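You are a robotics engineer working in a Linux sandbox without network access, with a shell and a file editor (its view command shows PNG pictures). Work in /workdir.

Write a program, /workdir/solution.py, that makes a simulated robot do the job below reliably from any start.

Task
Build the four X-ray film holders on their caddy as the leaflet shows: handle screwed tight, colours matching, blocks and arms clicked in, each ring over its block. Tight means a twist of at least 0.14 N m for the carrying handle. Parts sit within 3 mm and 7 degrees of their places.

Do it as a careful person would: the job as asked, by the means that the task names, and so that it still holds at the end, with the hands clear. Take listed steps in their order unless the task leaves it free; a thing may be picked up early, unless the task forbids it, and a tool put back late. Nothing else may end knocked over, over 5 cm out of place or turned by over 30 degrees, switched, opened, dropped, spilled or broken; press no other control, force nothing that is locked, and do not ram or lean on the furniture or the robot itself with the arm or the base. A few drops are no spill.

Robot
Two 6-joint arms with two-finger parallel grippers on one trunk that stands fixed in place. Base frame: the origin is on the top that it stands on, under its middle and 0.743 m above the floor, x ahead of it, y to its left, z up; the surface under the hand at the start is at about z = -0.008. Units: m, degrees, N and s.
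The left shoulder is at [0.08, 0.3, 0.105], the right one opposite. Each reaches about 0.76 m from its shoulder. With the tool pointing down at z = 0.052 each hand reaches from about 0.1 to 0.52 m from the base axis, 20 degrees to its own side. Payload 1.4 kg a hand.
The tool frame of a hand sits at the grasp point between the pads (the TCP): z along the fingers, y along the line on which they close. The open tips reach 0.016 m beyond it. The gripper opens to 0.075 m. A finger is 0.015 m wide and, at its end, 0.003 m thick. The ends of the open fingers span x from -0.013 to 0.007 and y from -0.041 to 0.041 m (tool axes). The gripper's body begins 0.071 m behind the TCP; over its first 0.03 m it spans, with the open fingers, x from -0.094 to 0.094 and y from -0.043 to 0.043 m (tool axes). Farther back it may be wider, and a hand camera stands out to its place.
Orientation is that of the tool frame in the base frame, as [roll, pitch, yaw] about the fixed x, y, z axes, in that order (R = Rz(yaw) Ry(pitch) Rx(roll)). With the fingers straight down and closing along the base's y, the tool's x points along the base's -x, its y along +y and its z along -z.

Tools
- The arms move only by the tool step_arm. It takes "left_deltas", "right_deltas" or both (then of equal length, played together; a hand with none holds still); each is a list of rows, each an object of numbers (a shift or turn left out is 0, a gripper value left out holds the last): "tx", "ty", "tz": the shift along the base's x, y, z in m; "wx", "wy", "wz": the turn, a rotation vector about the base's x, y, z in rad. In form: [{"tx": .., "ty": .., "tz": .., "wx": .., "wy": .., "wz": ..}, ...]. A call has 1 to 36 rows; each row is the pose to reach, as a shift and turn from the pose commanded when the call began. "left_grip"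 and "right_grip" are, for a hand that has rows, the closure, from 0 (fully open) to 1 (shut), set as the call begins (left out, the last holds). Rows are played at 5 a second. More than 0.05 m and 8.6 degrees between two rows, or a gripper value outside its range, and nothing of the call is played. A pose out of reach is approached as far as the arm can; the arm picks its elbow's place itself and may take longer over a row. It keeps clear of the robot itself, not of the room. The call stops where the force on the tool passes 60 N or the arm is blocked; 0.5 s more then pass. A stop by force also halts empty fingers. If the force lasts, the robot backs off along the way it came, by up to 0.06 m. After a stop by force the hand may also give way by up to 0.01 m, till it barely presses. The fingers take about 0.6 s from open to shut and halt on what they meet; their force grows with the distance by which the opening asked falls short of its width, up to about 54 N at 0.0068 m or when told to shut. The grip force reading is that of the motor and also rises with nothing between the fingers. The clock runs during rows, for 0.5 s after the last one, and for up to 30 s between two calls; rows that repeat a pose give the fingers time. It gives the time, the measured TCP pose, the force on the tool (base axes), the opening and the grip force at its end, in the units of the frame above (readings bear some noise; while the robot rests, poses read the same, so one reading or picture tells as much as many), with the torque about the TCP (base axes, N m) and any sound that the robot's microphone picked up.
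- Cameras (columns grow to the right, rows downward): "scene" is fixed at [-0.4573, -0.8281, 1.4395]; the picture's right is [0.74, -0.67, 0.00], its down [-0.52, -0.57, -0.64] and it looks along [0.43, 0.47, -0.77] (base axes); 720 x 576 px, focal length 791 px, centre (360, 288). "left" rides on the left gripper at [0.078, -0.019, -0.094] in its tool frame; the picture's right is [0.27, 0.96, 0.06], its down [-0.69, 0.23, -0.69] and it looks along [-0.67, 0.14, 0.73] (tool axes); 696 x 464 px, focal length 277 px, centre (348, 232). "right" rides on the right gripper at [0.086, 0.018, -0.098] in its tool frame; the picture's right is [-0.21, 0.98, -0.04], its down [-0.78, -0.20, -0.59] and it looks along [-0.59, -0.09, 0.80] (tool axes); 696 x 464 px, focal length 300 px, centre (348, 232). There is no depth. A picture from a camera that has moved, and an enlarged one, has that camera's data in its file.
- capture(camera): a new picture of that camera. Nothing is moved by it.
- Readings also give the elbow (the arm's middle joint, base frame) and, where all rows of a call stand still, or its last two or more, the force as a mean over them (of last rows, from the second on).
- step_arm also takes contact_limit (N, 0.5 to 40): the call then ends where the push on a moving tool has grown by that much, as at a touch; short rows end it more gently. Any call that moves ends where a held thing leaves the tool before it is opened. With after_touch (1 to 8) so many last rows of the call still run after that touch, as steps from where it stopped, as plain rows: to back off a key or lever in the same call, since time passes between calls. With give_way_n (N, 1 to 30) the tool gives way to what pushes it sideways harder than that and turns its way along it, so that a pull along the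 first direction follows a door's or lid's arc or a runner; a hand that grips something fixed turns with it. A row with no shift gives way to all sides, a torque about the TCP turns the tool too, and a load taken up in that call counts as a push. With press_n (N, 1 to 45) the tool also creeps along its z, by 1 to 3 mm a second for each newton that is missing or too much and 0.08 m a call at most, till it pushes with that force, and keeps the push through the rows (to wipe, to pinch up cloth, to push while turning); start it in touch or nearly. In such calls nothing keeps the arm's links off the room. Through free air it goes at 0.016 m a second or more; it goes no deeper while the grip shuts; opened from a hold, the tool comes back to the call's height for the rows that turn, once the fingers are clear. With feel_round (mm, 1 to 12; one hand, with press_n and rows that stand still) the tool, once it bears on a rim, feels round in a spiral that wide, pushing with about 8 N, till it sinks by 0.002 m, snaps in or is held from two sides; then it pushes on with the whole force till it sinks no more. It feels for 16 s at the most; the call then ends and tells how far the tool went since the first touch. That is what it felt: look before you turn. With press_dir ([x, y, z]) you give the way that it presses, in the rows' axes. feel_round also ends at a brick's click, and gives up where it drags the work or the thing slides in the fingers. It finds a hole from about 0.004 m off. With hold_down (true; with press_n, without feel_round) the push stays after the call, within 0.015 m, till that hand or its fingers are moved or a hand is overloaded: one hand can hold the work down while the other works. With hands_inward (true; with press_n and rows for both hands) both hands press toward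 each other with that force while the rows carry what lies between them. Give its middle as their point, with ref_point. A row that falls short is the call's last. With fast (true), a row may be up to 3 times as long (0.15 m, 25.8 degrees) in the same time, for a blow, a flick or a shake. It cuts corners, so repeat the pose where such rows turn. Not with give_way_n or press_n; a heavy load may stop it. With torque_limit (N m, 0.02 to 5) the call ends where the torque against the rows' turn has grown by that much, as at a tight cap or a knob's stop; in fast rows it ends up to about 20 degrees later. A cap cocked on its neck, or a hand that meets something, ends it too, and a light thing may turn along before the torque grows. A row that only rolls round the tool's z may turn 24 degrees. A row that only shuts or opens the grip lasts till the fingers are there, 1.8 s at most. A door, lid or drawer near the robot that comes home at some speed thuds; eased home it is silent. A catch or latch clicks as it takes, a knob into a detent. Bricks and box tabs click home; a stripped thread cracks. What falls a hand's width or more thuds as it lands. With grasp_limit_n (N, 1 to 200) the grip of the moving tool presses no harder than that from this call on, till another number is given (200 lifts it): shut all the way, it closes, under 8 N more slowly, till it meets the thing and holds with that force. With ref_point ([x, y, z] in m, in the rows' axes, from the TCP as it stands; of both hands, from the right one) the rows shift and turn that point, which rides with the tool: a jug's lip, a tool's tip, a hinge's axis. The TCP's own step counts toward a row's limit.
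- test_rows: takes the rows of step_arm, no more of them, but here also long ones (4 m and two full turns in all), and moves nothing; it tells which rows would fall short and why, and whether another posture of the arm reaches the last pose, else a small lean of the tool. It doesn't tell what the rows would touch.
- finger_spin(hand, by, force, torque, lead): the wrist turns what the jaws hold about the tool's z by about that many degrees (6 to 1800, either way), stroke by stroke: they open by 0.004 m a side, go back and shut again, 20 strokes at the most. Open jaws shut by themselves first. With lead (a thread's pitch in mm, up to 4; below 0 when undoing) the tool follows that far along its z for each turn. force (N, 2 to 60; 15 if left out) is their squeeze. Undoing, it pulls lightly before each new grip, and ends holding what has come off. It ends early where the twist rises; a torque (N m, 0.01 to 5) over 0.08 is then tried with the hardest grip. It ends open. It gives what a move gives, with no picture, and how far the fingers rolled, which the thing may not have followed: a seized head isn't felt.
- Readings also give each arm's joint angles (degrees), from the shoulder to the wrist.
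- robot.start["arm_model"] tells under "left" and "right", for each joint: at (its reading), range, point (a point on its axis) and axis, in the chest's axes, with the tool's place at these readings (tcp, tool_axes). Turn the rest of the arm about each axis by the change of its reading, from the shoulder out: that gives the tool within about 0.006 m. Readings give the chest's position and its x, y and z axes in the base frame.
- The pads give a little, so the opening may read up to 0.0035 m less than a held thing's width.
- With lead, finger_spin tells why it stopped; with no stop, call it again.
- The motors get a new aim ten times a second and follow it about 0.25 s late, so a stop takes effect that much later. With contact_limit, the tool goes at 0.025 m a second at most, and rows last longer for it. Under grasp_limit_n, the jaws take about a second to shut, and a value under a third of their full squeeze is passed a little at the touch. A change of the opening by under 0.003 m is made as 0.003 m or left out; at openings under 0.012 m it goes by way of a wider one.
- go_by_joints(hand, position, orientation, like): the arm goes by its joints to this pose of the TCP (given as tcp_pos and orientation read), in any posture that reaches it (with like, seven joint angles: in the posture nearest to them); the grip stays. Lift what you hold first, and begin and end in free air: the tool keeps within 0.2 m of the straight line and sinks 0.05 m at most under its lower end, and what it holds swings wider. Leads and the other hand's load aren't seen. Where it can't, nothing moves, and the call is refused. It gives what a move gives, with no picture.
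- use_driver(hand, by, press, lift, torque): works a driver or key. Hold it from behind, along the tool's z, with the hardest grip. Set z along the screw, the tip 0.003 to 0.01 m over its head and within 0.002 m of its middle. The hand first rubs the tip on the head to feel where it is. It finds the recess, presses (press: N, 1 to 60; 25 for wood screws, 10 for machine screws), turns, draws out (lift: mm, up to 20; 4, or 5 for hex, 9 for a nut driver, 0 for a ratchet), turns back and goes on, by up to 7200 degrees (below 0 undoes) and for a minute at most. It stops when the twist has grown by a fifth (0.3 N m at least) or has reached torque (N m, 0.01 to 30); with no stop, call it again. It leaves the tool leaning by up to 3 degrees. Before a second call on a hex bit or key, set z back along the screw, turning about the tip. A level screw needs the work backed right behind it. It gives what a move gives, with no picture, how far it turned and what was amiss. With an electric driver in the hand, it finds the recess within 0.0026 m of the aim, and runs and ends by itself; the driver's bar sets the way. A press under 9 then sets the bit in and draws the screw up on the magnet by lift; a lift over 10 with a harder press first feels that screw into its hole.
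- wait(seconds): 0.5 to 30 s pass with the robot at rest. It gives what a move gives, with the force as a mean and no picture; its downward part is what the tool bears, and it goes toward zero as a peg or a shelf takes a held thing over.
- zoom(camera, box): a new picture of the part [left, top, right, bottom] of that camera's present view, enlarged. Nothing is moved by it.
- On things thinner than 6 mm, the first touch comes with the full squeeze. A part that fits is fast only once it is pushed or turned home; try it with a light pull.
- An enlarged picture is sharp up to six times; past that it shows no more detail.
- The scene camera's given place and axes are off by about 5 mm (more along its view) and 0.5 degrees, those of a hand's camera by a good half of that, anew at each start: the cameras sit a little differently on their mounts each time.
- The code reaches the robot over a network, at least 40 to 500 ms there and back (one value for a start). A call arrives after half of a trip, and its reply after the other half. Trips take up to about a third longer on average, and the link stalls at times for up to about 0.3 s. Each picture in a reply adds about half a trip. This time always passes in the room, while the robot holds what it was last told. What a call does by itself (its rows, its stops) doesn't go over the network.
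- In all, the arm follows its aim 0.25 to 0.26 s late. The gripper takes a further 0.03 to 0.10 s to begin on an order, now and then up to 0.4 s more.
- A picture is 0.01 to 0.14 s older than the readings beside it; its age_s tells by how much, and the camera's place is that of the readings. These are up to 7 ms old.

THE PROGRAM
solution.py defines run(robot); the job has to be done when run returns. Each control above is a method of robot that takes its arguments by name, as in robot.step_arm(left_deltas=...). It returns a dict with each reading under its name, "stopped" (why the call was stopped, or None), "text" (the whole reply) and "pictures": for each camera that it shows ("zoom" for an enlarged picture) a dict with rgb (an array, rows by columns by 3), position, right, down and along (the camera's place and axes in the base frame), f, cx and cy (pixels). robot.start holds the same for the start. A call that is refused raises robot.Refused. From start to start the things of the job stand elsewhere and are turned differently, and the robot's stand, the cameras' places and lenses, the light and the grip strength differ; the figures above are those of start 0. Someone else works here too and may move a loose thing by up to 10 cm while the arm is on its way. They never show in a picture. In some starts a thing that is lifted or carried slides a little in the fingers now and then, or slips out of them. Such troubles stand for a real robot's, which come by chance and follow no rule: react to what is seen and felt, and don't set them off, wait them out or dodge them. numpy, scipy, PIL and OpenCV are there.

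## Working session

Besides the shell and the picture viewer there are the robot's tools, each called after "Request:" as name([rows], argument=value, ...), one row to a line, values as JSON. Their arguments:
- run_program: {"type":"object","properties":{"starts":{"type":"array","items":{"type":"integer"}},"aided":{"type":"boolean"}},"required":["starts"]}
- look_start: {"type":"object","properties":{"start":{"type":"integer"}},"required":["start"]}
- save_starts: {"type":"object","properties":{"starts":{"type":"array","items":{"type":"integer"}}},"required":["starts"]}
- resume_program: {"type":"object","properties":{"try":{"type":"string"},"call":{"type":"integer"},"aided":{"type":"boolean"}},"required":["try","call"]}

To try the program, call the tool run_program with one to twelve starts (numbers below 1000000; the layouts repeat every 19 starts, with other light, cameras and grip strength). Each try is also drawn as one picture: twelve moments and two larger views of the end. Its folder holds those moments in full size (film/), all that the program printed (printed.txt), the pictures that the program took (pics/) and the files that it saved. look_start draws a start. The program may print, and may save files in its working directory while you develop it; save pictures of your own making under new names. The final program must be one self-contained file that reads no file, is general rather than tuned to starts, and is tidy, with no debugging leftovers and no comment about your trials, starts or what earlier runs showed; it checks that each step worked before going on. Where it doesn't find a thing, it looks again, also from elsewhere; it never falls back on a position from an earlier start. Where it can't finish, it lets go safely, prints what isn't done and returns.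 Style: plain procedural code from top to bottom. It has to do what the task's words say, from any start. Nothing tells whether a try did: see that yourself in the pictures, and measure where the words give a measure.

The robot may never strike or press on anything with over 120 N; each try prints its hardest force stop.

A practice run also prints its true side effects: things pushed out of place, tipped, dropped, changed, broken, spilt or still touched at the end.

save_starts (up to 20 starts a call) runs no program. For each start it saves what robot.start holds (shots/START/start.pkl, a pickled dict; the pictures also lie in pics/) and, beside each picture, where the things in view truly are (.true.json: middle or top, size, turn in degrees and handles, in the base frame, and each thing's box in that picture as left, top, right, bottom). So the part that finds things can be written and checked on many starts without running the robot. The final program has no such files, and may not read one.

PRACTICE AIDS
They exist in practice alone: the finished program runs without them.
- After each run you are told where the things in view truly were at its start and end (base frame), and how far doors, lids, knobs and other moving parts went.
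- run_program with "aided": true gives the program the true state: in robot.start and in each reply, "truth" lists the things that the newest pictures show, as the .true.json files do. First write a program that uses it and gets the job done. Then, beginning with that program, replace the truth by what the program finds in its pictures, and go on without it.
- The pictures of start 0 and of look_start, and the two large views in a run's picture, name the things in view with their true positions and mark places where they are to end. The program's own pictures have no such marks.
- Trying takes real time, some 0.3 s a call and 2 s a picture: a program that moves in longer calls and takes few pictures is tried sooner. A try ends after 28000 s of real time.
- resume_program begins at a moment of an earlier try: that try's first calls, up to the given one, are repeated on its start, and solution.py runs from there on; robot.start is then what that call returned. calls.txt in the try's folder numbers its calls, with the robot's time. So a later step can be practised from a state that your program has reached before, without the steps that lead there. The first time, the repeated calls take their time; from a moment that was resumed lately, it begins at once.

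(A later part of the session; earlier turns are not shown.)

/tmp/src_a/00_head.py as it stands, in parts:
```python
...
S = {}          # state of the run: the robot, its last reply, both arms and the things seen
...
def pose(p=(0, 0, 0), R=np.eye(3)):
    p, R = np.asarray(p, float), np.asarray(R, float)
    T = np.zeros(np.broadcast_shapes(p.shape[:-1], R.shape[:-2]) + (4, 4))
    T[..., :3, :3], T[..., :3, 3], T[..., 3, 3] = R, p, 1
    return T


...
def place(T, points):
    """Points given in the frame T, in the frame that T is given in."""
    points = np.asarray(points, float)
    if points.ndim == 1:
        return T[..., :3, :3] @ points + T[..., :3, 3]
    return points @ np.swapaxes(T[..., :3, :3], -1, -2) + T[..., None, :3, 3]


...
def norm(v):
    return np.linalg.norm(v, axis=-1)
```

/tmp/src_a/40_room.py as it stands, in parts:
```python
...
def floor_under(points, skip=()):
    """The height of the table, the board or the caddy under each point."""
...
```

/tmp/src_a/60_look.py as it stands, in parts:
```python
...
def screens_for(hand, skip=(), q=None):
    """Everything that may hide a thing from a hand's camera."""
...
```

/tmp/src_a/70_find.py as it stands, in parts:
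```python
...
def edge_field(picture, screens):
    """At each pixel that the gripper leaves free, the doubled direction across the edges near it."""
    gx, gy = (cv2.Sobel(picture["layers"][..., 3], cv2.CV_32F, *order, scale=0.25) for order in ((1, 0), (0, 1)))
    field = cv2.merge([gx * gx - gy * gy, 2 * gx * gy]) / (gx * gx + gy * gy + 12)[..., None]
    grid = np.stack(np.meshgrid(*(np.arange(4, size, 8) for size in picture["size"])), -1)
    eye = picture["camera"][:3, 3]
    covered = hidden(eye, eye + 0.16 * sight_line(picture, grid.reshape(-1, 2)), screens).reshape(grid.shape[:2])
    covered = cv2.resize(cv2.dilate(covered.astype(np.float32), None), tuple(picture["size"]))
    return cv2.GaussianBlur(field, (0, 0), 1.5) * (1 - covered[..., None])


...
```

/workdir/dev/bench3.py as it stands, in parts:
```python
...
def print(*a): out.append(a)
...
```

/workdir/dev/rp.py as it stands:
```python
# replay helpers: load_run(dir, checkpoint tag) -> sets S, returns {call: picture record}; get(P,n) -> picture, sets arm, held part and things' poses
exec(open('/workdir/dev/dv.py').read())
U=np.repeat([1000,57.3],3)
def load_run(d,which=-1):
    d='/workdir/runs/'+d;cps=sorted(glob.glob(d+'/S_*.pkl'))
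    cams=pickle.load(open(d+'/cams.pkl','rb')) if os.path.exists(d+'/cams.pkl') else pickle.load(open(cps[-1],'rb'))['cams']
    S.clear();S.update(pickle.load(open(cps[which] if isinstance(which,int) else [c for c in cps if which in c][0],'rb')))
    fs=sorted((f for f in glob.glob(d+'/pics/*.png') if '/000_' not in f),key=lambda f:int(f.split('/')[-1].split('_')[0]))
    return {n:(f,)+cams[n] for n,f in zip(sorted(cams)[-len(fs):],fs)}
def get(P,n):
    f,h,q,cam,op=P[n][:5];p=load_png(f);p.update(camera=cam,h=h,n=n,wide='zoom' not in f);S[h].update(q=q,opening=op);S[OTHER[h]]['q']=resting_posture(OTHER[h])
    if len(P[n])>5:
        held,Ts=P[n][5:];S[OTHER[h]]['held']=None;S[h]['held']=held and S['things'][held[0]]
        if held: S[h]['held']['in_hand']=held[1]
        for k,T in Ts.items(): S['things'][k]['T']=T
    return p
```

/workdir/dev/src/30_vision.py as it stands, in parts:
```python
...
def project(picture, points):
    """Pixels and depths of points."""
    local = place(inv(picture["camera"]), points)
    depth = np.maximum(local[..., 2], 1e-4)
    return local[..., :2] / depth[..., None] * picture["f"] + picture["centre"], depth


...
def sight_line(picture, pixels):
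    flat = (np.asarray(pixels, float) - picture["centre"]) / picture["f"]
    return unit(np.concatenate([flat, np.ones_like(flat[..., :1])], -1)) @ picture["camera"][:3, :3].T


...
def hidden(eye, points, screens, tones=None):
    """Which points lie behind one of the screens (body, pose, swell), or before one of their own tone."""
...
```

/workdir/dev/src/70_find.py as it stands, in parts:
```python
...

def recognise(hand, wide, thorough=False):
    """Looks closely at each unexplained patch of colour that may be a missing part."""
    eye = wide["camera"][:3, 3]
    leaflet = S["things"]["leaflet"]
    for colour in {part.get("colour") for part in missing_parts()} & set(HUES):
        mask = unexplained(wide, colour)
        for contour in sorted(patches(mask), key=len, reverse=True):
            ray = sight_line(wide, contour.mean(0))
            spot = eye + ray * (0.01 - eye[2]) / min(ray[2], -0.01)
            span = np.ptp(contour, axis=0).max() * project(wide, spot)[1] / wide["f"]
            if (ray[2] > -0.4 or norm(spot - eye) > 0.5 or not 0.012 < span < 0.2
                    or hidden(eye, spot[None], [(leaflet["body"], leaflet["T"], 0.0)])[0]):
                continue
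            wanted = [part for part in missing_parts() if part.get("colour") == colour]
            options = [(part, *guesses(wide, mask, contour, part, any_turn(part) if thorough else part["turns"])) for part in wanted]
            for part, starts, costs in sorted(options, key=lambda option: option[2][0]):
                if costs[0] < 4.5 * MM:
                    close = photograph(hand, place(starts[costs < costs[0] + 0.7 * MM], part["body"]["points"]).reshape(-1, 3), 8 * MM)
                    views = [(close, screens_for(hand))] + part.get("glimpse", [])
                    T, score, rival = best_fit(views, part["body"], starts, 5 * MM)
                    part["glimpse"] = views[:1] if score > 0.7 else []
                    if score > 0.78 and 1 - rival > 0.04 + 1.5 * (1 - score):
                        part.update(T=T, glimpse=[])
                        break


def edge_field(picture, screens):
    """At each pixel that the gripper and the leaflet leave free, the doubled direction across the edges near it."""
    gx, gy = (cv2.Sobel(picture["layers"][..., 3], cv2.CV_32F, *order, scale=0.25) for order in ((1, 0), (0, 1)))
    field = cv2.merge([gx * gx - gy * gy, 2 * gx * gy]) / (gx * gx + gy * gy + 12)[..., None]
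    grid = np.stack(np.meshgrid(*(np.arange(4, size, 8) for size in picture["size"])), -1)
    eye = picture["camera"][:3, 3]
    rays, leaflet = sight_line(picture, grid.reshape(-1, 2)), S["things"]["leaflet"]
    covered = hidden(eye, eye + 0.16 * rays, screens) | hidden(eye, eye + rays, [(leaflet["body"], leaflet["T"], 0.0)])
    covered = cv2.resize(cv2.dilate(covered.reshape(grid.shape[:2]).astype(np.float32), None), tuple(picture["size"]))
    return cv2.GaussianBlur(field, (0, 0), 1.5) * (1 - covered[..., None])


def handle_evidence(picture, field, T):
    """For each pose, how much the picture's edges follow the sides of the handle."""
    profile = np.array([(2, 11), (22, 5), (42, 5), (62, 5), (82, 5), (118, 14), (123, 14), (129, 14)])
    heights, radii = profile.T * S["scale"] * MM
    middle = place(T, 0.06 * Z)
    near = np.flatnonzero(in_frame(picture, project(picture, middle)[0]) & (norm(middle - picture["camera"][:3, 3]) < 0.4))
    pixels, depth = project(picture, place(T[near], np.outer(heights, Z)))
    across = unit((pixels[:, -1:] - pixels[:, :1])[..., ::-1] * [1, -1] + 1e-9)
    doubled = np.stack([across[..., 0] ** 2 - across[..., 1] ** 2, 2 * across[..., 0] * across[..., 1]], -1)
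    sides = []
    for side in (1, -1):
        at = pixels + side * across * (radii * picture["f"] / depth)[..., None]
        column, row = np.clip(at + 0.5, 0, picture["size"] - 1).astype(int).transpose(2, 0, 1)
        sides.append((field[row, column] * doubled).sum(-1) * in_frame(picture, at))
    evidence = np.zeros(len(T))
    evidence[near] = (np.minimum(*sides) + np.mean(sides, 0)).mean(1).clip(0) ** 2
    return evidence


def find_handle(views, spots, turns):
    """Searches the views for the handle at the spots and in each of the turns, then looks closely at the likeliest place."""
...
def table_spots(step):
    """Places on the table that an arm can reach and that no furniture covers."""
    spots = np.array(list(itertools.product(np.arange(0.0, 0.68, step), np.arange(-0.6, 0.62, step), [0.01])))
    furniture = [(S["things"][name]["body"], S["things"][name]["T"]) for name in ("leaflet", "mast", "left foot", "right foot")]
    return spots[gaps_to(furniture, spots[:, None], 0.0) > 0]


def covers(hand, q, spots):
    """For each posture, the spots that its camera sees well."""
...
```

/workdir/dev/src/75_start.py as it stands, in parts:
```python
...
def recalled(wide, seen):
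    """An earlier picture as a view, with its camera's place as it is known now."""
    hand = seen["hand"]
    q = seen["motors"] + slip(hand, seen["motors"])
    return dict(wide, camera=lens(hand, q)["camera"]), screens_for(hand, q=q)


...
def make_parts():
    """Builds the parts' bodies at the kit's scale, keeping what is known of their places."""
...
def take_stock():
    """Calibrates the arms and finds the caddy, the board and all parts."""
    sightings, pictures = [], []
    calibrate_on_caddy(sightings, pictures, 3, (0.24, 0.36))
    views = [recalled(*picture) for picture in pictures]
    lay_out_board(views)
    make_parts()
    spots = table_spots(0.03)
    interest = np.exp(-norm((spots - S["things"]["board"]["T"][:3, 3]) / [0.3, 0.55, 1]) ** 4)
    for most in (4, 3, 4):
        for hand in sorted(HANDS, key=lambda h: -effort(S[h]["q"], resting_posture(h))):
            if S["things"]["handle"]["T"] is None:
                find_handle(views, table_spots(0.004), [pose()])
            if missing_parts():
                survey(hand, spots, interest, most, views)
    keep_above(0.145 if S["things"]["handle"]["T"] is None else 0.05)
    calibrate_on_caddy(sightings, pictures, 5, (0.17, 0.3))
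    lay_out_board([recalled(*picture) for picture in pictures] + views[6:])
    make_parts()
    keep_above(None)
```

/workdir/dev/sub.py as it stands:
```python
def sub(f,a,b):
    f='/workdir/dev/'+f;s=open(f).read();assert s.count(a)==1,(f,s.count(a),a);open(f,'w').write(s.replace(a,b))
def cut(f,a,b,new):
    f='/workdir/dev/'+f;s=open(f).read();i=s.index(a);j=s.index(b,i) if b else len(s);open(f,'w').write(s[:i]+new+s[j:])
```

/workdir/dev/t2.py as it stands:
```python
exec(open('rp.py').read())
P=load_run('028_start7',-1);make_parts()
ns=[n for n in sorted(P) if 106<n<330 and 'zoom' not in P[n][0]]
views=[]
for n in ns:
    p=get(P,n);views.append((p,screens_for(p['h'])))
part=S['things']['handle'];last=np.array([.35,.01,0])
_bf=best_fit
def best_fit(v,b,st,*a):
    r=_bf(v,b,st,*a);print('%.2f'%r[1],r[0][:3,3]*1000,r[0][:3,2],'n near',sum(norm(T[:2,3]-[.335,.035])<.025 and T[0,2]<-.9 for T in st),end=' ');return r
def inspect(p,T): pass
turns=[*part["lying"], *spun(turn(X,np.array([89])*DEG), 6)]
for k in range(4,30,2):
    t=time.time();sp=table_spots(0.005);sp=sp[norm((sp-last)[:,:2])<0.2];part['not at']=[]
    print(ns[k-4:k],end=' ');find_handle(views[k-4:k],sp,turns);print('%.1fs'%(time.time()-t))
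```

```bash
cd /workdir/dev; cat src/30_vision.py; cat d_common.py d_full.py d_tail.py; cat chk sb lg; ls /workdir/runs | grep 029
```

```text
# ---------------------------------------------------------------- pictures

HUES = {"red": 0, "yellow": 48, "green": 130, "blue": 218}


def prepared(shot, camera):
    """A picture with its camera's pose, brightness and colour coordinates."""
    rgb = cv2.GaussianBlur(shot["rgb"].astype(np.float32), (0, 0), 0.9)
    few = rgb[::6, ::6].reshape(-1, 3)
    plain = few[np.ptp(few, axis=1) < 0.35 * few.max(1)]
    if len(plain) > 100:
        rgb *= (plain.mean() / plain.mean(0)) ** 0.7
    r, g, b = cv2.split(rgb)
    layers = cv2.merge([r - (g + b) / 2, (g - b) * 0.866, np.maximum(np.maximum(r, g), b), (r + g + b) / 3])
    return dict(layers=layers, camera=camera, f=shot["f"], centre=np.array([shot["cx"], shot["cy"]]) - 0.5,
                size=np.array(rgb.shape[1::-1]))


def colour_of(layers, hue):
    """Chroma along a hue, and the saturation of that hue alone."""
    c, s = np.cos(hue * DEG), np.sin(hue * DEG)
    chroma = layers[..., 0] * c + layers[..., 1] * s
    astray = np.abs(layers[..., 1] * c - layers[..., 0] * s)
    pure = chroma - 2.5 * np.maximum(astray - 0.3 * chroma, 0)
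    return chroma, np.maximum(pure, 0) / (layers[..., 2] + 8)


def project(picture, points):
    """Pixels and depths of points."""
    local = place(inv(picture["camera"]), points)
    depth = np.maximum(local[..., 2], 1e-4)
    return local[..., :2] / depth[..., None] * picture["f"] + picture["centre"], depth


def in_frame(picture, pixels, border=0):
    return ((pixels >= border) & (pixels <= picture["size"] - 1 - border)).all(-1)


def sight_line(picture, pixels):
    flat = (np.asarray(pixels, float) - picture["centre"]) / picture["f"]
    return unit(np.concatenate([flat, np.ones_like(flat[..., :1])], -1)) @ picture["camera"][:3, :3].T


def sample(image, pixels):
    pixels = pixels.astype(np.float32)
    return cv2.remap(image, pixels[..., 0], pixels[..., 1], cv2.INTER_LINEAR, borderMode=cv2.BORDER_REPLICATE)


def hidden(eye, points, screens, tones=None):
    """Which points lie behind one of the screens (body, pose, swell), or before one of their own tone."""
    covered = np.zeros(len(points), bool)
    rays = points - eye
    reach = norm(rays)
    for body, T, swell in screens:
        aside = norm(np.cross(rays, place(T, body["middle"]) - eye)) / reach
        near = np.flatnonzero(~covered & (aside < body["radius"] + 2 * swell))
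        if len(near):
            back = inv(T)
            entry = ray_entry(body, place(back, eye), place(back, points[near]), swell)
            blocked = entry < (1 - (1.5 * MM + swell) / reach[near])[:, None]
            if tones is not None:
                blocked |= np.isfinite(entry) & (tones[near, None] == body["tones"])
            covered[near] = blocked.any(1)
    return covered


def outline(picture, body, T, screens, most=500):
    """The body's edge points that the picture shows: indices, outward directions, which are creases."""
    eye = picture["camera"][:3, 3]
    rays = unit(body["at"] - place(inv(T), eye))
    facing = -np.einsum("nkc,nc->nk", body["normals"], rays)
    tones = body["tones"][body["owner"]]
    sharp = np.einsum("nc,nc->n", body["normals"][:, 0], body["normals"][:, 1]) < 0.3
    crease = (facing.min(1) > 0.15) & sharp & (tones == "steel")
    # Seen at a flat angle, the top of a ring mirrors the room and loses its colour.
    mirroring = ((body["normals"] @ T[2, :3] > 0.7) & (facing > 0) & (facing < 0.33)).any(1) & body.get("is ring", False)
    index = np.flatnonzero(((facing[:, 0] * facing[:, 1] < 0) | crease) & (tones != "unseen") & ~mirroring)
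    index = index[in_frame(picture, project(picture, place(T, body["at"][index]))[0], 3)]
    index = index[::len(index) // most + 1]
    outward = unit(np.cross(body["along"][index], rays[index]))
    outward *= np.where(np.einsum("nc,nc->n", outward, body["normals"][index].sum(1)) < 0, -1, 1)[:, None]
    two_pixels = np.clip(2 * norm(T[:3, 3] - eye) / picture["f"], 0.4 * MM, 1.5 * MM)
    beside = place(T, body["at"][index] + two_pixels * outward)
    seen = ~hidden(eye, beside, [(body, T, 0.0)] + screens, np.where(crease[index], "", tones[index]))
    return index[seen], outward[seen], crease[index[seen]]


def edge_strengths(layers, hue, white):
    """Along strips that run out of a body, the slope of its colour or brightness, and how much that is like its edge."""
    chroma, purity = colour_of(layers, hue)
    inner, outer = purity[:, :-6], purity[:, 6:]
    change = layers[:, 2:-4] - layers[:, 4:-2]
    dimming = np.maximum(change[..., 3], 0)
    glare = np.clip((layers[:, :-6, 3] - 185) / 35, 0, 1) * dimming * (outer < 0.12)
    fading = np.maximum(chroma[:, 2:-4] - chroma[:, 4:-2], 0) + 0.5 * glare
    border = np.clip((inner - 1.3 * outer - 0.02) / 0.15, 0, 1) * np.clip((inner - 0.08) / 0.14, 0, 1)
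    by_colour = np.maximum(border * fading / (fading + 6), 0.6 * glare ** 2 / (glare ** 2 + 150))
    contrast = np.where(white, dimming, norm(change * [0.5, 0.5, 0, 1]))
    return np.where(hue >= 0, [fading, by_colour], [contrast, contrast ** 2 / (contrast ** 2 + 25)])


def edge_profiles(picture, body, T, screens, reach, coloured_only=False):
    """Along the normal of each visible edge point, how much the picture looks like that edge."""
    index, outward, crease = outline(picture, body, T, screens)
    tones = body["tones"][body["owner"][index]]
    hue = np.array([HUES.get(tone, -1) for tone in tones], float)
    if coloured_only and (hue >= 0).sum() > 12:
        index, outward, crease, tones, hue = (a[hue >= 0] for a in (index, outward, crease, tones, hue))
    if len(index) < 6:
        return None
    points = body["at"][index]
    pixels, depth = project(picture, place(T, points))
    tangent = project(picture, place(T, points + 1e-4 * body["along"][index]))[0] - pixels
    normal = unit(tangent[:, ::-1] * [1, -1] + 1e-12)
    away = project(picture, place(T, points + 1e-4 * outward))[0] - pixels
    normal *= np.where((normal * away).sum(1) < 0, -1, 1)[:, None]
    grain = np.median(depth) / picture["f"]
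    half = int(np.clip(reach / grain, 3, 70))
    steps = np.arange(-half - 3, half + 4)
    strip = pixels[:, None] + steps[:, None] * normal[:, None]
    sideways = normal[:, None, ::-1] * [1.5, -1.5]
    layers = sum(sample(picture["layers"], strip + k * sideways) for k in (-1, 0, 1)) / 3
    slope, strength = edge_strengths(layers, hue[:, None], tones[:, None] == "white")
    before, here, after = slope[:, :-2], slope[:, 1:-1], slope[:, 2:]
    peak = (here >= before) & (here > after)
    where = steps[4:-4] + 0.5 * (after - before) / np.where(peak, 2 * here - before - after, np.inf)
    return dict(picture=picture, points=points, pixels=pixels, normal=normal, where=where, grain=grain, half=half,
                strength=strength[:, 1:-1] * peak, tones=tones, crease=crease, owner=body["owner"][index])


def edge_errors(edges, T, width):
    """Each edge point's distance in pixels from its likeliest edge, its weight, and its slopes by a nudge."""
    picture = edges["picture"]
    points = place(T, edges["points"])
    pixels, depth = project(picture, points)
    gaps = edges["where"] - ((pixels - edges["pixels"]) * edges["normal"]).sum(1)[:, None]
    merit = edges["strength"] / (1 + (gaps / width) ** 2) ** 2
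    best = (np.arange(len(gaps)), merit.argmax(1))
    lean = -((pixels - picture["centre"]) * edges["normal"]).sum(1)
    slope = np.c_[edges["normal"] * picture["f"], lean] / depth[:, None] @ picture["camera"][:3, :3].T
    return gaps[best], merit[best], np.c_[slope, np.cross(points - T[:3, 3], slope)]


def fit(views, body, T, reach, doubt, prior=None):
    """Moves a body until its edges lie on those in the views, each a picture and its screens.

    doubt gives how far the pose may lie from the prior, as six nudges. Returns the pose, the
    share of the outline that was found, and the information that the pictures hold on the pose."""
    prior = T if prior is None else prior
    stiffness = np.diag(1 / np.asarray(doubt, float) ** 2)
    reaches = [reach]
    while reaches[-1] > 1.0 * MM:
        reaches.append(reaches[-1] * 0.6)
    for reach in reaches + [reaches[-1]]:
        found = [edge_profiles(picture, body, T, screens, reach, reach > 2.5 * MM) for picture, screens in views]
        found = [edges for edges in found if edges]
        if not found:
            return T, 0.0, np.zeros((6, 6))
        for narrowing in (1.0, 0.7, 0.5, 0.35):
            information, pull = np.zeros((6, 6)), np.zeros(6)
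            for edges in found:
                width = max(edges["half"] * narrowing, 1.3)
                gap, weight, slope = edge_errors(edges, T, width)
                weight = weight / (1.5 + 0.5 * width) ** 2
                information += slope.T @ (slope * weight[:, None])
                pull += slope.T @ (gap * weight)
            T = nudged(T, np.linalg.solve(information + stiffness, pull - stiffness @ offset(T, prior)))
    hits = []
    for edges in found:
        gap, weight, _ = edge_errors(edges, T, max(2.0, 0.5 * MM / edges["grain"]))
        hits.append(weight[~edges["crease"]] > 0.15)
    return T, np.concatenate(hits).mean(), information


# ---- dev only
import pickle,time,builtins,sys,os,traceback
_out=open('log.txt','w');_t0=time.time();U6=np.repeat([1000,57.3],3);np.set_printoptions(precision=2,suppress=True,linewidth=220)
def print(*a): builtins.print('%4.0f %4.0f %3d'%(time.time()-_t0,S.get('reply',{}).get('clock',0),S.get('calls',0)),*a,file=_out,flush=True)
_prep=prepared
def prepared(shot,cam):
    p=_prep(shot,cam);p['rgb']=shot['rgb'];p['n']=S.get('calls',0);return p
def overlay(pic,items,screens,tag):
    im=pic['rgb'][:,:,::-1].copy()
    for k,(body,T) in enumerate(items):
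        i,o,c=outline(pic,body,T,screens+[(b,t,0.0) for j,(b,t) in enumerate(items) if j!=k],700)
        for u in project(pic,place(T,body['at'][i]))[0]: cv2.circle(im,(int(u[0]*8),int(u[1]*8)),7,(255,0,255),-1,cv2.LINE_AA,3)
    t='%d %s'%(pic['n'],tag);cv2.putText(im,t,(4,18),0,0.6,(0,0,0),3,cv2.LINE_AA);cv2.putText(im,t,(4,18),0,0.6,(0,255,255),1,cv2.LINE_AA)
    os.makedirs('ov',exist_ok=True);cv2.imwrite('ov/%04d.jpg'%pic['n'],im)
class Counted:
    def __init__(s,r): s.r=r;s.start=r.start;s.Refused=r.Refused
    def __getattr__(s,n):
        def f(**k):
            S['calls']=S.get('calls',0)+1;r=getattr(s.r,n)(**k)
            if n=='step_arm':
                h='left' if 'left_deltas' in k else 'right';row=k[h+'_deltas'][-1]
                cmd=inverse(h,S[h]['base']@inv(S[h]['nominal base'])@nudged(pose_as_read(h,S[h]['command']),list(row.values())))
                _rec.append((S['calls'],h,cmd,read_joints(h,r),np.r_[r[h+'_wrist_force'],r[h+'_torque']],r[h+'_opening'],k.get(h+'_grip'),r[h+'_grasp_force']));pickle.dump(_rec,open('rec.pkl','wb'))
                extra={a:b for a,b in r.items() if not a.startswith(('left','right','chest','clock','text','pictures','truth','stops so')) and b}
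                for a,b in extra.items(): print('   !!',str({a:b})[:110])
                if 'out of reach' in r['text']: print('   !!',r['text'].split('the arm can:')[1][:110])
                open('texts.txt','a').write('== %d\n%s\n'%(S['calls'],r['text']))
            if n=='go_by_joints': print('   sync',k['hand'])
            if n in('capture','zoom'):
                if r.get('heard'): print('   !! heard in picture call',r['heard'])
                h=k['camera'];S.setdefault('cams',{})[S['calls']]=(h,S[h]['q'],lens(h)['camera'],S[h]['opening']);_cams[S['calls']]=S['cams'][S['calls']]+(S[h]['held'] and (S[h]['held']['name'],S[h]['held']['in_hand']),{n:t['T'] for n,t in S['things'].items()});pickle.dump(_cams,open('cams.pkl','wb'))
            return r
        return f
def checkpoint(tag):
    pickle.dump({k:v for k,v in S.items() if k!='robot'},open('S_%04d_%s.pkl'%(S['calls'],tag.replace(' ','_')),'wb'))
_bf=best_fit
def best_fit(views,body,starts,*a,**k):
    r=_bf(views,body,starts,*a,**k);n=[t['name'] for t in S['things'].values() if t['body'] is body]
    if len(a)<3: print('  fit',n,'%.2f %.2f'%r[1:],r[0][:3,3]*1000,'up',r[0][2,:3]);overlay(views[0][0],[(body,r[0])],views[0][1],'%s %.2f %.2f'%(n,r[1],r[2]))
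    return r
_cal=calibrate
def calibrate(*a):
    r=_cal(*a);print('  cal',len(a[0]),r[0][:3,3]*1000,'%.4f %.1f'%r[1:]);return r
def compare(st):
    import json
    tr={t['name']:t for c in ('scene','left','right') for t in json.load(open(f'/workdir/shots/{st}/pics/000_{c}.true.json'))['things']}
    c=tr['holder caddy'];s=tr['film holder work board']['size'][0]/.8;G=pose(c['centre'][:2]+[c['foot_top_z'][0]+.015*s])@turn(Z,(c['yaw']+90)*DEG)@inv(S['things']['caddy']['T'])
    print('scale',s,S['scale'])
    for n,t in tr.items():
        k=n.replace('aiming ','').replace('bite ','').replace('carrying ','');p=S['things'].get(k)
        if p and 'kind' in p: print(k,None if p['T'] is None else ((place(G@p['T'],p['body']['middle'])-t['centre'])*1000,round(np.arccos(p['T'][2,2])/DEG),t['tilt']))
_rec=[];_cams={}
def resume(robot,f):
    import glob
    S.update(pickle.load(open(glob.glob('/workdir/runs/'+f)[0],'rb')));S['robot']=Counted(robot);S.setdefault('clicked',False)
    keep={n:dict(t) for n,t in S['things'].items()};make_parts()
    for n,t in S['things'].items():
        for k in ('mounted','in_hand','width','last','fast'):
            if k in keep[n]: t[k]=keep[n][k]
    for h in HANDS:
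        if S[h]['held']: S[h]['held']=S['things'][S[h]['held']['name']]
def gdesc(p,G,w,stop):
    to=seat_of(p) if stop is None else stop['release'];L=lambda T:-np.arcsin((T@G)[2,0])/DEG
    return 'w%.0f lean %+.0f>%+.0f %s [%.1f %.1f|%.1f %.1f]'%(w/S['scale']*1000,L(p['T']),L(to),'SEAT' if stop is None else stop['stand'] or 'tbl(%d,%d,t%d)'%(*to[:2,3]*100,norm(offset(to,stop['rest'])[3:])/DEG+.5),*S['dev'][:4])
def main(robot):
    _real_run(Counted(robot))
_real_run=run
_ts=take_stock
def take_stock():
    _ts();checkpoint('stock');print('missing',[p['name'] for p in missing_parts()])
_fh=free_hands;_sb=[]
def free_hands():
    _sb.append((S['reply']['clock'],len(mounted_parts())))
    same=[t for t,n in _sb if n==_sb[-1][1]]
    if len(same)>7 or same[-1]-same[0]>450: raise RuntimeError('dev stop')
    _fh()
_run=globals().get('main') or run
def run(robot):
    try: _run(robot)
    except Exception: print(traceback.format_exc(limit=-3));builtins.print('CRASH')
#!/bin/sh
# short outcome of runs: snaps, mounted, clock
for d in /workdir/runs/$1*; do echo "$(basename $d) snaps $(grep -c "heard.*snap" $d/log.txt) plans $(grep -c ' plan ' $d/log.txt) setbacks $(grep -c SETBACK $d/log.txt) last: $(grep -E '^ *[0-9]+ +[0-9]+ +[0-9]+ (handle|[a-z]+ (block|arm|ring))$' $d/log.txt | tail -n1 | tr -s ' ')"; done
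#!/bin/sh
# setbacks of runs
for d in /workdir/runs/$1*; do echo "# $(basename $d) $(tail -n1 $d/log.txt | cut -c1-14)"; grep -E 'SETBACK|!!|tight|loose|missing \[.+\]|Error|Not done|^ *[0-9]+ +[0-9]+ +[0-9]+ (the|no|there) ' $d/log.txt | grep -v -E "\{'heard': 'snap'|\{'stops so" | sed -E 's/^ *[0-9]+ +[0-9]+ +//; s/SETBACK /S:/; s/the //g' | tr -s ' ' | cut -c1-90 | awk '{c=$1;$1="";if($0==p){printf ",%s",c}else{printf "\n%s @%s",$0,c};p=$0}END{print ""}' | tail -n +2; done
#!/bin/sh
# lg RUN [from to] : compact log ; with range: full detail
f=/workdir/runs/$1/log.txt
if [ -n "$2" ]; then grep -v "{'stops so" $f | cut -c6-200 | tr -s ' ' | awk -v a=$2 -v b=$3 '$2>=a && $2<=b' | sed -E 's/^ *[0-9]+ //' ; else cut -c6-170 $f | grep -v -E ' (line|work|hand|down|seen|fit|cal|push|shut|miss|low|stand|put|stroke|twist|in) [\[0-9]' | grep -v -E "heard': 'snap|stops so" | tr -s ' '; fi
029_start10
029_start11
029_start13
029_start14
029_start15
029_start16
029_start18
029_start4
029_start7
029_start8
029_start9
```

```bash
cd /workdir/dev; for s in 18 13 8 4 7 9 10 11 14 15 16; do echo "# $s"; grep "fit \['handle'\]" ../runs/029_start$s/log.txt | head -n 7 | cut -c11-110 | tr -s ' '; python3 - <<EOF
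import json
try:
  tr={t['name']:t for c in ('scene','left','right') for t in json.load(open(f'/workdir/shots/$s/pics/000_{c}.true.json'))['things']}
  print('  truth',tr['carrying handle']['centre'],tr['carrying handle']['tilt'])
except Exception as e: print(e)
EOF
done
```

```text
# 18
 25 fit ['handle'] 0.40 0.00 [233.37 124.34 0.32] up [0.01 0. 1. ]
 43 fit ['handle'] 0.42 0.00 [ 426.96 -515.61 -15.4 ] up [-0.02 0.08 1. ]
 56 fit ['handle'] 0.57 0.00 [ 425.38 -531.01 -8.65] up [0.02 0.07 1. ]
 59 fit ['handle'] 0.22 0.00 [ 427.43 -536.64 -12.22] up [-0.02 -0.1 0.99]
 66 fit ['handle'] 0.57 0.00 [ 426.9 -530.43 -7.86] up [0.11 0.04 0.99]
 69 fit ['handle'] 0.16 0.00 [ 424.71 -531.65 -4.17] up [0.06 0.07 1. ]
 75 fit ['handle'] 0.39 0.00 [ 424.05 -513.32 -2.44] up [-0.03 0.03 1. ]
  truth [0.444, 0.129, 0.061] 0
# 13
 26 fit ['handle'] 0.53 0.00 [250.05 246.01 -2.96] up [-0.02 -0.04 1. ]
 28 fit ['handle'] 0.33 0.00 [252.13 248.44 -7.72] up [-0.02 -0.04 1. ]
 47 fit ['handle'] 0.21 0.00 [455.94 545.2 -10.01] up [-0.05 -0.06 1. ]
 61 fit ['handle'] 0.19 0.00 [ 387.58 -598.12 -8.92] up [0.01 0.03 1. ]
 68 fit ['handle'] 0.19 0.00 [ 387.58 -598.12 -8.92] up [0.01 0.03 1. ]
 75 fit ['handle'] 0.20 0.00 [457.66 546.91 -10.92] up [-0.05 -0.06 1. ]
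 84 fit ['handle'] 0.23 0.00 [444.32 535.1 -13.02] up [-0.08 -0.05 1. ]
  truth [0.444, 0.108, 0.063] 0
# 8
 25 fit ['handle'] 0.87 0.00 [398.68 285.29 4.85] up [0. 0. 1.]
 27 fit ['handle'] 0.85 0.54 [398.94 284.6 6.94] up [0.02 0.01 1. ]
 29 fit ['handle'] 0.64 0.00 [400.24 285.23 4.64] up [0.01 0. 1. ]
 51 fit ['handle'] 0.30 0.00 [312.3 86.22 20.14] up [-0. -0.01 1. ]
 62 fit ['handle'] 0.30 0.00 [312.06 86.39 20.25] up [-0.01 -0.01 1. ]
 68 fit ['handle'] 0.20 0.00 [ 479.79 -481.97 -8.58] up [-0.02 0.03 1. ]
 76 fit ['handle'] 0.29 0.00 [429.22 617.51 -6.72] up [-0.03 0.01 1. ]
  truth [0.409, 0.285, 0.068] 0
# 4
 26 fit ['handle'] 0.90 0.00 [373.63 217.67 -0.79] up [0. 0.01 1. ]
 29 fit ['handle'] 0.89 0.00 [372.32 217.59 0.82] up [ 0.01 -0. 1. ]
 31 fit ['handle'] 0.86 0.43 [373.33 217.47 -1.21] up [0.01 0. 1. ]
 71 fit ['handle'] 0.93 0.00 [373.81 217.53 4.13] up [0.02 0. 1. ]
  truth [0.379, 0.218, 0.065] 0
# 7
 25 fit ['handle'] 0.91 0.00 [390.04 151.27 -3.46] up [0. 0.01 1. ]
 28 fit ['handle'] 0.91 0.00 [390.02 152.4 1.07] up [ 0.02 -0.01 1. ]
 30 fit ['handle'] 0.75 0.00 [391.05 151.28 -3.65] up [-0. 0. 1.]
120 fit ['handle'] 0.93 0.00 [389.54 150.81 -1.98] up [0.01 0. 1. ]
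  truth [0.387, 0.147, 0.063] 0
# 9
 25 fit ['handle'] 0.93 0.00 [387.1 138.38 -2.07] up [0.01 0. 1. ]
 27 fit ['handle'] 0.95 0.00 [385.77 137.62 0.98] up [0.02 0.01 1. ]
 29 fit ['handle'] 0.88 0.00 [386.91 138.36 -1.13] up [0.01 0.01 1. ]
122 fit ['handle'] 0.92 0.00 [386.75 137.97 0.56] up [0.02 0. 1. ]
  truth [0.391, 0.136, 0.065] 0
# 10
 26 fit ['handle'] 0.90 0.00 [415.6 228.88 -2.22] up [ 0. -0. 1.]
 28 fit ['handle'] 0.83 0.00 [415.18 227.75 1.6 ] up [0.03 0.01 1. ]
 30 fit ['handle'] 0.66 0.00 [416.21 228.13 -0.31] up [ 0.01 -0. 1. ]
103 fit ['handle'] 0.76 0.00 [415.83 229.34 -0.35] up [0.01 0. 1. ]
103 fit ['handle'] 0.77 0.00 [415.83 229.34 -0.35] up [0.01 0. 1. ]
  truth [0.418, 0.231, 0.062] 0
# 11
 25 fit ['handle'] 0.91 0.00 [425.87 132.71 -1.04] up [0. 0.01 1. ]
 27 fit ['handle'] 0.89 0.00 [422.52 131.25 1.37] up [0.01 0.02 1. ]
 29 fit ['handle'] 0.82 0.82 [423.73 132.37 -0.93] up [0. 0. 1.]
 77 fit ['handle'] 0.82 0.00 [423.28 132.13 2.05] up [0.01 0. 1. ]
 77 fit ['handle'] 0.82 0.00 [423.28 132.13 2.07] up [0.01 0. 1. ]
  truth [0.432, 0.134, 0.062] 0
# 14
 25 fit ['handle'] 0.44 0.00 [147.27 296.67 -4.68] up [0.01 0.01 1. ]
 41 fit ['handle'] 0.90 0.00 [343.92 216.87 2.49] up [ 0. -0. 1.]
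 43 fit ['handle'] 0.79 0.00 [343.42 220.39 3.42] up [-0. -0. 1.]
 45 fit ['handle'] 0.71 0.00 [345.32 217.11 1.77] up [0.01 0. 1. ]
 70 fit ['handle'] 0.78 0.00 [343.4 218.52 4.47] up [ 0.01 -0. 1. ]
 70 fit ['handle'] 0.78 0.00 [343.49 218.61 4.47] up [ 0.01 -0. 1. ]
  truth [0.354, 0.217, 0.066] 0
# 15
 25 fit ['handle'] 0.91 0.00 [392.47 291.86 3.46] up [0. 0. 1.]
 27 fit ['handle'] 0.90 0.00 [391.89 291.11 7.47] up [0.02 0.02 1. ]
 29 fit ['handle'] 0.72 0.00 [392.37 292.05 4.5 ] up [0.01 0. 1. ]
 83 fit ['handle'] 0.90 0.00 [393.92 291.58 3.88] up [0.01 0. 1. ]
  truth [0.394, 0.292, 0.068] 0
# 16
 25 fit ['handle'] 0.93 0.00 [404.04 85.45 -2.31] up [0. 0.01 1. ]
 28 fit ['handle'] 0.89 0.00 [401.93 87.58 0.68] up [ 0.01 -0.01 1. ]
 30 fit ['handle'] 0.77 0.00 [403.66 86.09 -1.96] up [-0. 0. 1.]
 92 fit ['handle'] 0.81 0.00 [403.42 87.18 -0.96] up [0.01 0. 1. ]
 92 fit ['handle'] 0.82 0.00 [403.4 87.17 -0.97] up [0.01 0. 1. ]
  truth [0.396, 0.086, 0.062] 0
```

```bash
cd /workdir/dev; python3 - <<'EOF'
from sub import *
f='src/70_find.py'
sub(f,'''    """At each pixel that the gripper and the leaflet leave free, the doubled direction across the edges near it."""''','''    """At each pixel that the gripper leaves free, the doubled direction across the edges near it."""''')
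sub(f,'''    rays, leaflet = sight_line(picture, grid.reshape(-1, 2)), S["things"]["leaflet"]
    covered = hidden(eye, eye + 0.16 * rays, screens) | hidden(eye, eye + rays, [(leaflet["body"], leaflet["T"], 0.0)])
''','''    covered = hidden(eye, eye + 0.16 * sight_line(picture, grid.reshape(-1, 2)), screens)
''')
sub(f,'''    pixels, depth = project(picture, place(T[near], np.outer(heights, Z)))
''','''    near = near[~behind_leaflet(picture, middle[near])]
    pixels, depth = project(picture, place(T[near], np.outer(heights, Z)))
''')
sub(f,'''def recognise(hand, wide, thorough=False):''','''def behind_leaflet(picture, points):
    leaflet = S["things"]["leaflet"]
    return hidden(picture["camera"][:3, 3], points, [(leaflet["body"], leaflet["T"], 0.0)])


def recognise(hand, wide, thorough=False):''')
sub(f,'''    leaflet = S["things"]["leaflet"]
    for colour in {part''','''    for colour in {part''')
sub(f,'''            if (ray[2] > -0.4 or norm(spot - eye) > 0.5 or not 0.012 < span < 0.2
                    or hidden(eye, spot[None], [(leaflet["body"], leaflet["T"], 0.0)])[0]):
''','''            if ray[2] > -0.4 or norm(spot - eye) > 0.5 or not 0.012 < span < 0.2 or behind_leaflet(wide, spot[None])[0]:
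''')
EOF
cat > t3.py <<'EOF'
exec(open('rp.py').read())
import json
_bf=best_fit
def best_fit(v,b,st,*a):
    r=_bf(v,b,st,*a);print('%.2f'%r[1],r[0][:3,3]*1000,'rank',[i for i,T in enumerate(st) if norm(T[:2,3]-TR[:2])<.02][:3],end=' ');return r
def inspect(p,T): pass
for s in (18,13,8,14,4,7,9,10,11,15,16):
    P=load_run('029_start%d'%s,0);make_parts()
    TR=np.array({t['name']:t for c in ('scene','left','right') for t in json.load(open(f'/workdir/shots/{s}/pics/000_{c}.true.json'))['things']}['carrying handle']['centre'])
    Ts={k:t['T'] for k,t in S['things'].items()}
    ns=[n for n in sorted(P) if n<27 and 'zoom' not in P[n][0]]
    views=[]
    for n in ns:
        p=get(P,n)
        for k in Ts: S['things'][k]['T']=None if 'kind' in S['things'][k] else Ts[k]
        views.append((p,screens_for(p['h'])))
    print(s,ns,end=' ');find_handle(views,table_spots(0.004),[pose()]);print(TR)
EOF
python3 t3.py; python3 t2.py
```

```text
18 [8, 11, 14, 18, 21, 24] 0.50 [451.3  127.2    7.54] rank [5] [0.44 0.13 0.06]
13 [8, 11, 15, 19, 22, 25] 0.43 [238.68 266.94 -17.88] rank [] [0.44 0.11 0.06]
8 [8, 11, 14, 18, 21, 24] 0.61 [400.82 282.82   4.2 ] rank [3, 4] [0.41 0.28 0.07]
14 [8, 11, 14, 18, 21, 24] 0.68 [358.54 220.81   2.64] rank [1] [0.35 0.22 0.07]
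4 [8, 11, 15, 19, 22, 25] 0.64 [371.18 219.02  -3.48] rank [2] [0.38 0.22 0.07]
7 [8, 11, 14, 18, 21, 24] 0.49 [376.12 120.96  -8.9 ] rank [] [0.39 0.15 0.06]
9 [8, 11, 14, 18, 21, 24] 0.63 [387.18 130.83   1.04] rank [2, 7] [0.39 0.14 0.07]
10 [8, 11, 14, 18, 21, 25] 0.73 [418.05 232.54  -5.48] rank [1, 5] [0.42 0.23 0.06]
11 [8, 11, 14, 18, 21, 24] 0.66 [429.28 139.59  -3.62] rank [2] [0.43 0.13 0.06]
15 [8, 11, 14, 18, 21, 24] 0.53 [395.55 293.23   1.45] rank [6] [0.39 0.29 0.07]
16 [8, 11, 14, 18, 21, 24] 0.63 [396.22  83.52  -0.43] rank [0, 1] [0.4  0.09 0.06]
[111, 113, 117, 119] 0.74 [340.69  24.51  15.8 ] [-0.98  0.17  0.03] n near 2 6.2s
[117, 119, 124, 126] 0.67 [513.11 -36.49   1.69] [-0.  1.  0.] n near 0 4.6s
[124, 126, 130, 132] 0.77 [402.39  49.34 135.43] [-0.02  0.03 -1.  ] n near 0 3.9s
[130, 132, 137, 139] 0.70 [318.67  29.62 142.02] [-0.03 -0.02 -1.  ] n near 1 4.0s
[137, 139, 143, 145] 0.60 [501.89 109.58   9.06] [-0.49  0.87 -0.02] n near 0 3.5s
[143, 145, 150, 152] 0.62 [513.07   9.01  -0.41] [-0.01 -1.   -0.01] n near 0 2.8s
[150, 152, 154, 156] 0.61 [513.21  12.95  -0.7 ] [-0.03 -1.    0.01] n near 0 2.8s
[154, 156, 163, 165] 0.64 [316.8   35.65  26.86] [-0.98  0.17 -0.04] n near 4 4.2s
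[163, 165, 169, 171] 0.68 [501.05 166.99   5.09] [ 0.15 -0.99  0.07] n near 5 6.5s
[169, 171, 176, 178] 0.67 [519.64 -33.29  -5.35] [-0.05  1.    0.05] n near 0 5.7s
[176, 178, 182, 184] 0.69 [508.24 -19.81  -1.45] [0.14 0.99 0.03] n near 0 3.8s
[182, 184, 189, 191] 0.66 [507.54 174.04  -0.79] [ 0.2  -0.98  0.04] n near 0 2.5s
[189, 191, 195, 197] 0.68 [505.87 176.07  -3.35] [-0.03 -1.    0.03] n near 0 2.3s
```

```bash
cd /workdir/dev; python3 - <<'EOF'
import json,glob,numpy as np
for s in range(19):
    try: tr={t['name']:t for c in ('scene','left','right') for t in json.load(open(f'/workdir/shots/{s}/pics/000_{c}.true.json'))['things']}
    except Exception: continue
    b=tr['film holder work board'];h=tr['carrying handle'];a=np.radians(b['yaw']+90)
    d=np.array(h['centre'][:2])-b['centre'][:2];print(s,np.round([d[0]*np.cos(a)+d[1]*np.sin(a),-d[0]*np.sin(a)+d[1]*np.cos(a)],3),b['centre'][:2],b['yaw'],end=' | ')
EOF
echo; cat src/60_look.py | sed -n 1,200p | grep -n -A14 "def read_arms\|def go_and_see" ; grep -n -A12 "def read_arms\|def slip" src/*.py | cut -d- -f3- | head -40
```

```text
0 [0.037 0.176] [0.341, 0.019] -89.0 | 1 [0.035 0.154] [0.348, -0.042] -97.0 | 2 [0.041 0.162] [0.356, 0.106] -91.0 | 3 [0.074 0.164] [0.36, -0.045] -95.0 | 4 [0.058 0.159] [0.324, 0.058] -89.0 | 6 [0.04  0.159] [0.346, 0.044] -86.0 | 7 [0.035 0.169] [0.346, -0.021] -92.0 | 8 [0.056 0.174] [0.362, 0.108] -87.0 | 9 [0.052 0.165] [0.33, -0.026] -93.0 | 10 [0.048 0.159] [0.354, 0.078] -96.0 | 11 [0.064 0.152] [0.363, -0.016] -92.0 | 12 [0.035 0.181] [0.325, -0.045] -93.0 | 13 [0.073 0.159] [0.355, -0.043] -96.0 | 14 [0.051 0.186] [0.297, 0.033] -92.0 | 15 [0.037 0.18 ] [0.357, 0.112] -90.0 | 16 [0.074 0.161] [0.303, -0.065] -97.0 | 17 [0.052 0.15 ] [0.329, 0.138] -90.0 | 18 [0.072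 0.17 ] [0.363, -0.037] -93.0 | 
73:def go_and_see(hand, points, distances, slopes, views=(), skip=()):
74-    """Goes to the handiest place with a free view of the points, from another side than the earlier views."""
75-    take_turn(hand)
76-    points = points[::len(points) // 40 + 1]
77-    target = (points.min(0) + points.max(0)) / 2
78-    q = viewpoints(hand, target, distances, slopes)
79-    q = q[clearance(hand, q, moving_balls(hand), in_the_way(hand)) > TRAVEL_GAP][:150]
80-    eyes, screens = lens(hand, q)["camera"][:, :3, 3], screens_standing(skip)
81-    cost = effort(q, S[hand]["q"]) + [10 * hidden(eye, points, screens).mean() for eye in eyes]
82-    for picture, _ in views:
83-        cost += 6 * (unit(eyes - target) @ unit(picture["camera"][:3, 3] - target) > 0.85)
84-    return go_to_first(hand, q[np.argsort(cost)])
85-
86-
87-def nearer_hand(point):
src/10_kin.py:84:def slip(hand, q):
    """How far the joints differ from their motors: by fixed offsets, and by give and play under the arm's weight."""
    frames = link_frames(hand, q)
    middle = place(frames[-1], HAND_MIDDLE)
    levers = np.stack([np.cross(F[..., :3, :3] @ a, middle - F[..., :3, 3])[..., 2] for F, a in zip(frames, AXES)], -1)
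    return S[hand]["offsets"] + S[hand]["give"] * levers - WEIGHT_PLAY * np.tanh(levers / 0.01)



src/50_motion.py:11:def read_arms(reply):
    S["reply"] = listen(reply)
    for hand in HANDS:
        arm = S[hand]
        arm["motors"] = read_joints(hand, reply)
        arm["q"] = arm["motors"] + slip(hand, arm["motors"]) - BACKLASH * arm["heading"]
        arm["opening"] = reply[hand + "_opening"]


def tool_pose(hand):
    return forward(hand, S[hand]["q"])
```

```bash
cd /workdir/dev; python3 - <<'EOF'
from sub import *
f='src/70_find.py'
sub(f,'''    """Places on the table that an arm can reach and that no furniture covers."""''','''    """Places on the table that an arm can reach, clear of the furniture."""''')
sub(f,'''spots[:, None], 0.0) > 0]''','''spots[:, None], 0.025) > 0]''')
sub('src/75_start.py','''                find_handle(views, table_spots(0.004), [pose()])
''','''                fine = table_spots(0.004)
                find_handle(views, fine[floor_under(fine) > S["things"]["table"]["T"][2, 3]], [pose()])
''')
EOF
grep -n -A12 "def floor_under\|def gaps_to" src/*.py | cut -d- -f3-
cat > t3.py <<'EOF'
exec(open('rp.py').read())
import json
_bf=best_fit
def best_fit(v,b,st,*a):
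    r=_bf(v,b,st,*a);print('%.2f'%r[1],r[0][:3,3]*1000,'rank',[i for i,T in enumerate(st) if norm(T[:2,3]-TR[:2])<.02][:3],end=' ');return r
def inspect(p,T): pass
for s in (18,13,8,14,4,7,9,10,11,15,16):
    P=load_run('029_start%d'%s,0);make_parts();rec=pickle.load(open('/workdir/runs/029_start%d/rec.pkl'%s,'rb'))
    TR=np.array({t['name']:t for c in ('scene','left','right') for t in json.load(open(f'/workdir/shots/{s}/pics/000_{c}.true.json'))['things']}['carrying handle']['centre'])
    Ts={k:t['T'] for k,t in S['things'].items()}
    ns=[n for n in sorted(P) if n<27 and 'zoom' not in P[n][0]]
    views=[]
    for n in ns:
        p=get(P,n)
        for k in Ts: S['things'][k]['T']=None if 'kind' in S['things'][k] else Ts[k]
        m=[r[3] for r in rec if r[0]<n and r[1]==p['h']][-1]
        views.append(recalled(p,dict(hand=p['h'],motors=m)))
    fine=table_spots(0.004)
    print(s,end=' ');find_handle(views,fine[floor_under(fine) > S["things"]["table"]["T"][2, 3]],[pose()]);print(TR)
EOF
./mk d_full.py; python3 t3.py; python3 t2.py
```

```text
src/40_room.py:22:def gaps_to(obstacles, centres, radii):
    """The least gap between each set of balls and the obstacles."""
    least = np.full(len(centres), FAR)
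    flat, radii = centres.reshape(-1, 3), np.broadcast_to(radii, centres.shape[:2]).ravel()
    order = np.argsort(flat[:, 2] - radii)
    flat, radii, owner = flat[order], radii[order], order // centres.shape[1]
    bottoms = flat[:, 2] - radii
    for body, T in obstacles:
        count = np.searchsorted(bottoms, place(T, body["points"])[:, 2].max() + FAR)
        apart = flat[:count] - place(T, body["middle"])
        near = np.flatnonzero(np.einsum("nc,nc->n", apart, apart) < (body["radius"] + radii[:count] + FAR) ** 2)
        if len(near):
            local = place(inv(T), flat[near]).astype(np.float32)

src/40_room.py:79:def floor_under(points, skip=()):
    """The height of the table, the board or the caddy under each point."""
    height = np.full(len(points), -1.0)
    for name in {"table", "board", "caddy"} - set(skip):
        body, T = S["things"][name]["body"], S["things"][name]["T"]
        local = place(inv(T), points)[:, :2]
        over = ((local > body["low"][0, :2]) & (local < body["high"][0, :2])).all(1)
        height = np.where(over, np.maximum(height, T[2, 3]), height)
    return height


def route(hand, goal, balls, obstacles):
    """Postures to pass on a clear way to the goal, or None."""
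18 0.88 [438.59 132.81   0.07] rank [0, 5] [0.44 0.13 0.06]
13 0.83 [445.89 105.7   -0.54] rank [7] [0.44 0.11 0.06]
8 0.84 [396.79 284.54   5.88] rank [0] [0.41 0.28 0.07]
14 0.87 [344.22 216.06   2.03] rank [3] [0.35 0.22 0.07]
4 0.88 [372.88 216.1    2.56] rank [0, 6] [0.38 0.22 0.07]
7 0.93 [389.79 150.63  -3.13] rank [0] [0.39 0.15 0.06]
9 0.89 [386.47 137.36  -0.94] rank [1, 7] [0.39 0.14 0.07]
10 0.91 [414.09 228.8   -0.57] rank [0, 4] [0.42 0.23 0.06]
11 0.90 [423.55 130.62   1.22] rank [0, 7] [0.43 0.13 0.06]
15 0.86 [392.08 290.91   5.28] rank [4] [0.39 0.29 0.07]
16 0.91 [402.45  84.93  -1.  ] rank [0, 4] [0.4  0.09 0.06]
[111, 113, 117, 119] 0.89 [340.38  31.68  25.01] [-0.98  0.15 -0.09] n near 4 5.4s
[117, 119, 124, 126] 0.67 [344.88  30.59  26.53] [-0.99  0.12 -0.01] n near 1 4.7s
[124, 126, 130, 132] 0.77 [402.39  49.34 135.43] [-0.02  0.03 -1.  ] n near 0 3.6s
[130, 132, 137, 139] 0.70 [318.67  29.62 142.02] [-0.03 -0.02 -1.  ] n near 1 3.9s
[137, 139, 143, 145] 0.60 [501.89 109.58   9.06] [-0.49  0.87 -0.02] n near 0 3.4s
[143, 145, 150, 152] 0.66 [234.55 169.88   0.41] [-0.04  0.    1.  ] n near 0 2.6s
[150, 152, 154, 156] 0.59 [326.7  -55.96  13.12] [-0.01 -0.11  0.99] n near 0 2.6s
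[154, 156, 163, 165] 0.88 [340.13  31.37  24.02] [-0.98  0.14 -0.11] n near 6 3.8s
[163, 165, 169, 171] 0.58 [353.75  19.54  15.85] [-0.97  0.21  0.08] n near 6 6.3s
[169, 171, 176, 178] 0.54 [204.26  57.82  21.9 ] [ 0.98 -0.22  0.01] n near 0 5.1s
[176, 178, 182, 184] 0.46 [250.67  39.17  23.59] [ 0.12 -0.99 -0.05] n near 0 3.5s
[182, 184, 189, 191] 0.56 [ 271.47 -162.86   -2.24] [-0.    0.02  1.  ] n near 0 2.3s
[189, 191, 195, 197] 0.47 [502.06 120.78  27.45] [-1.   -0.    0.07] n near 0 2.1s
```

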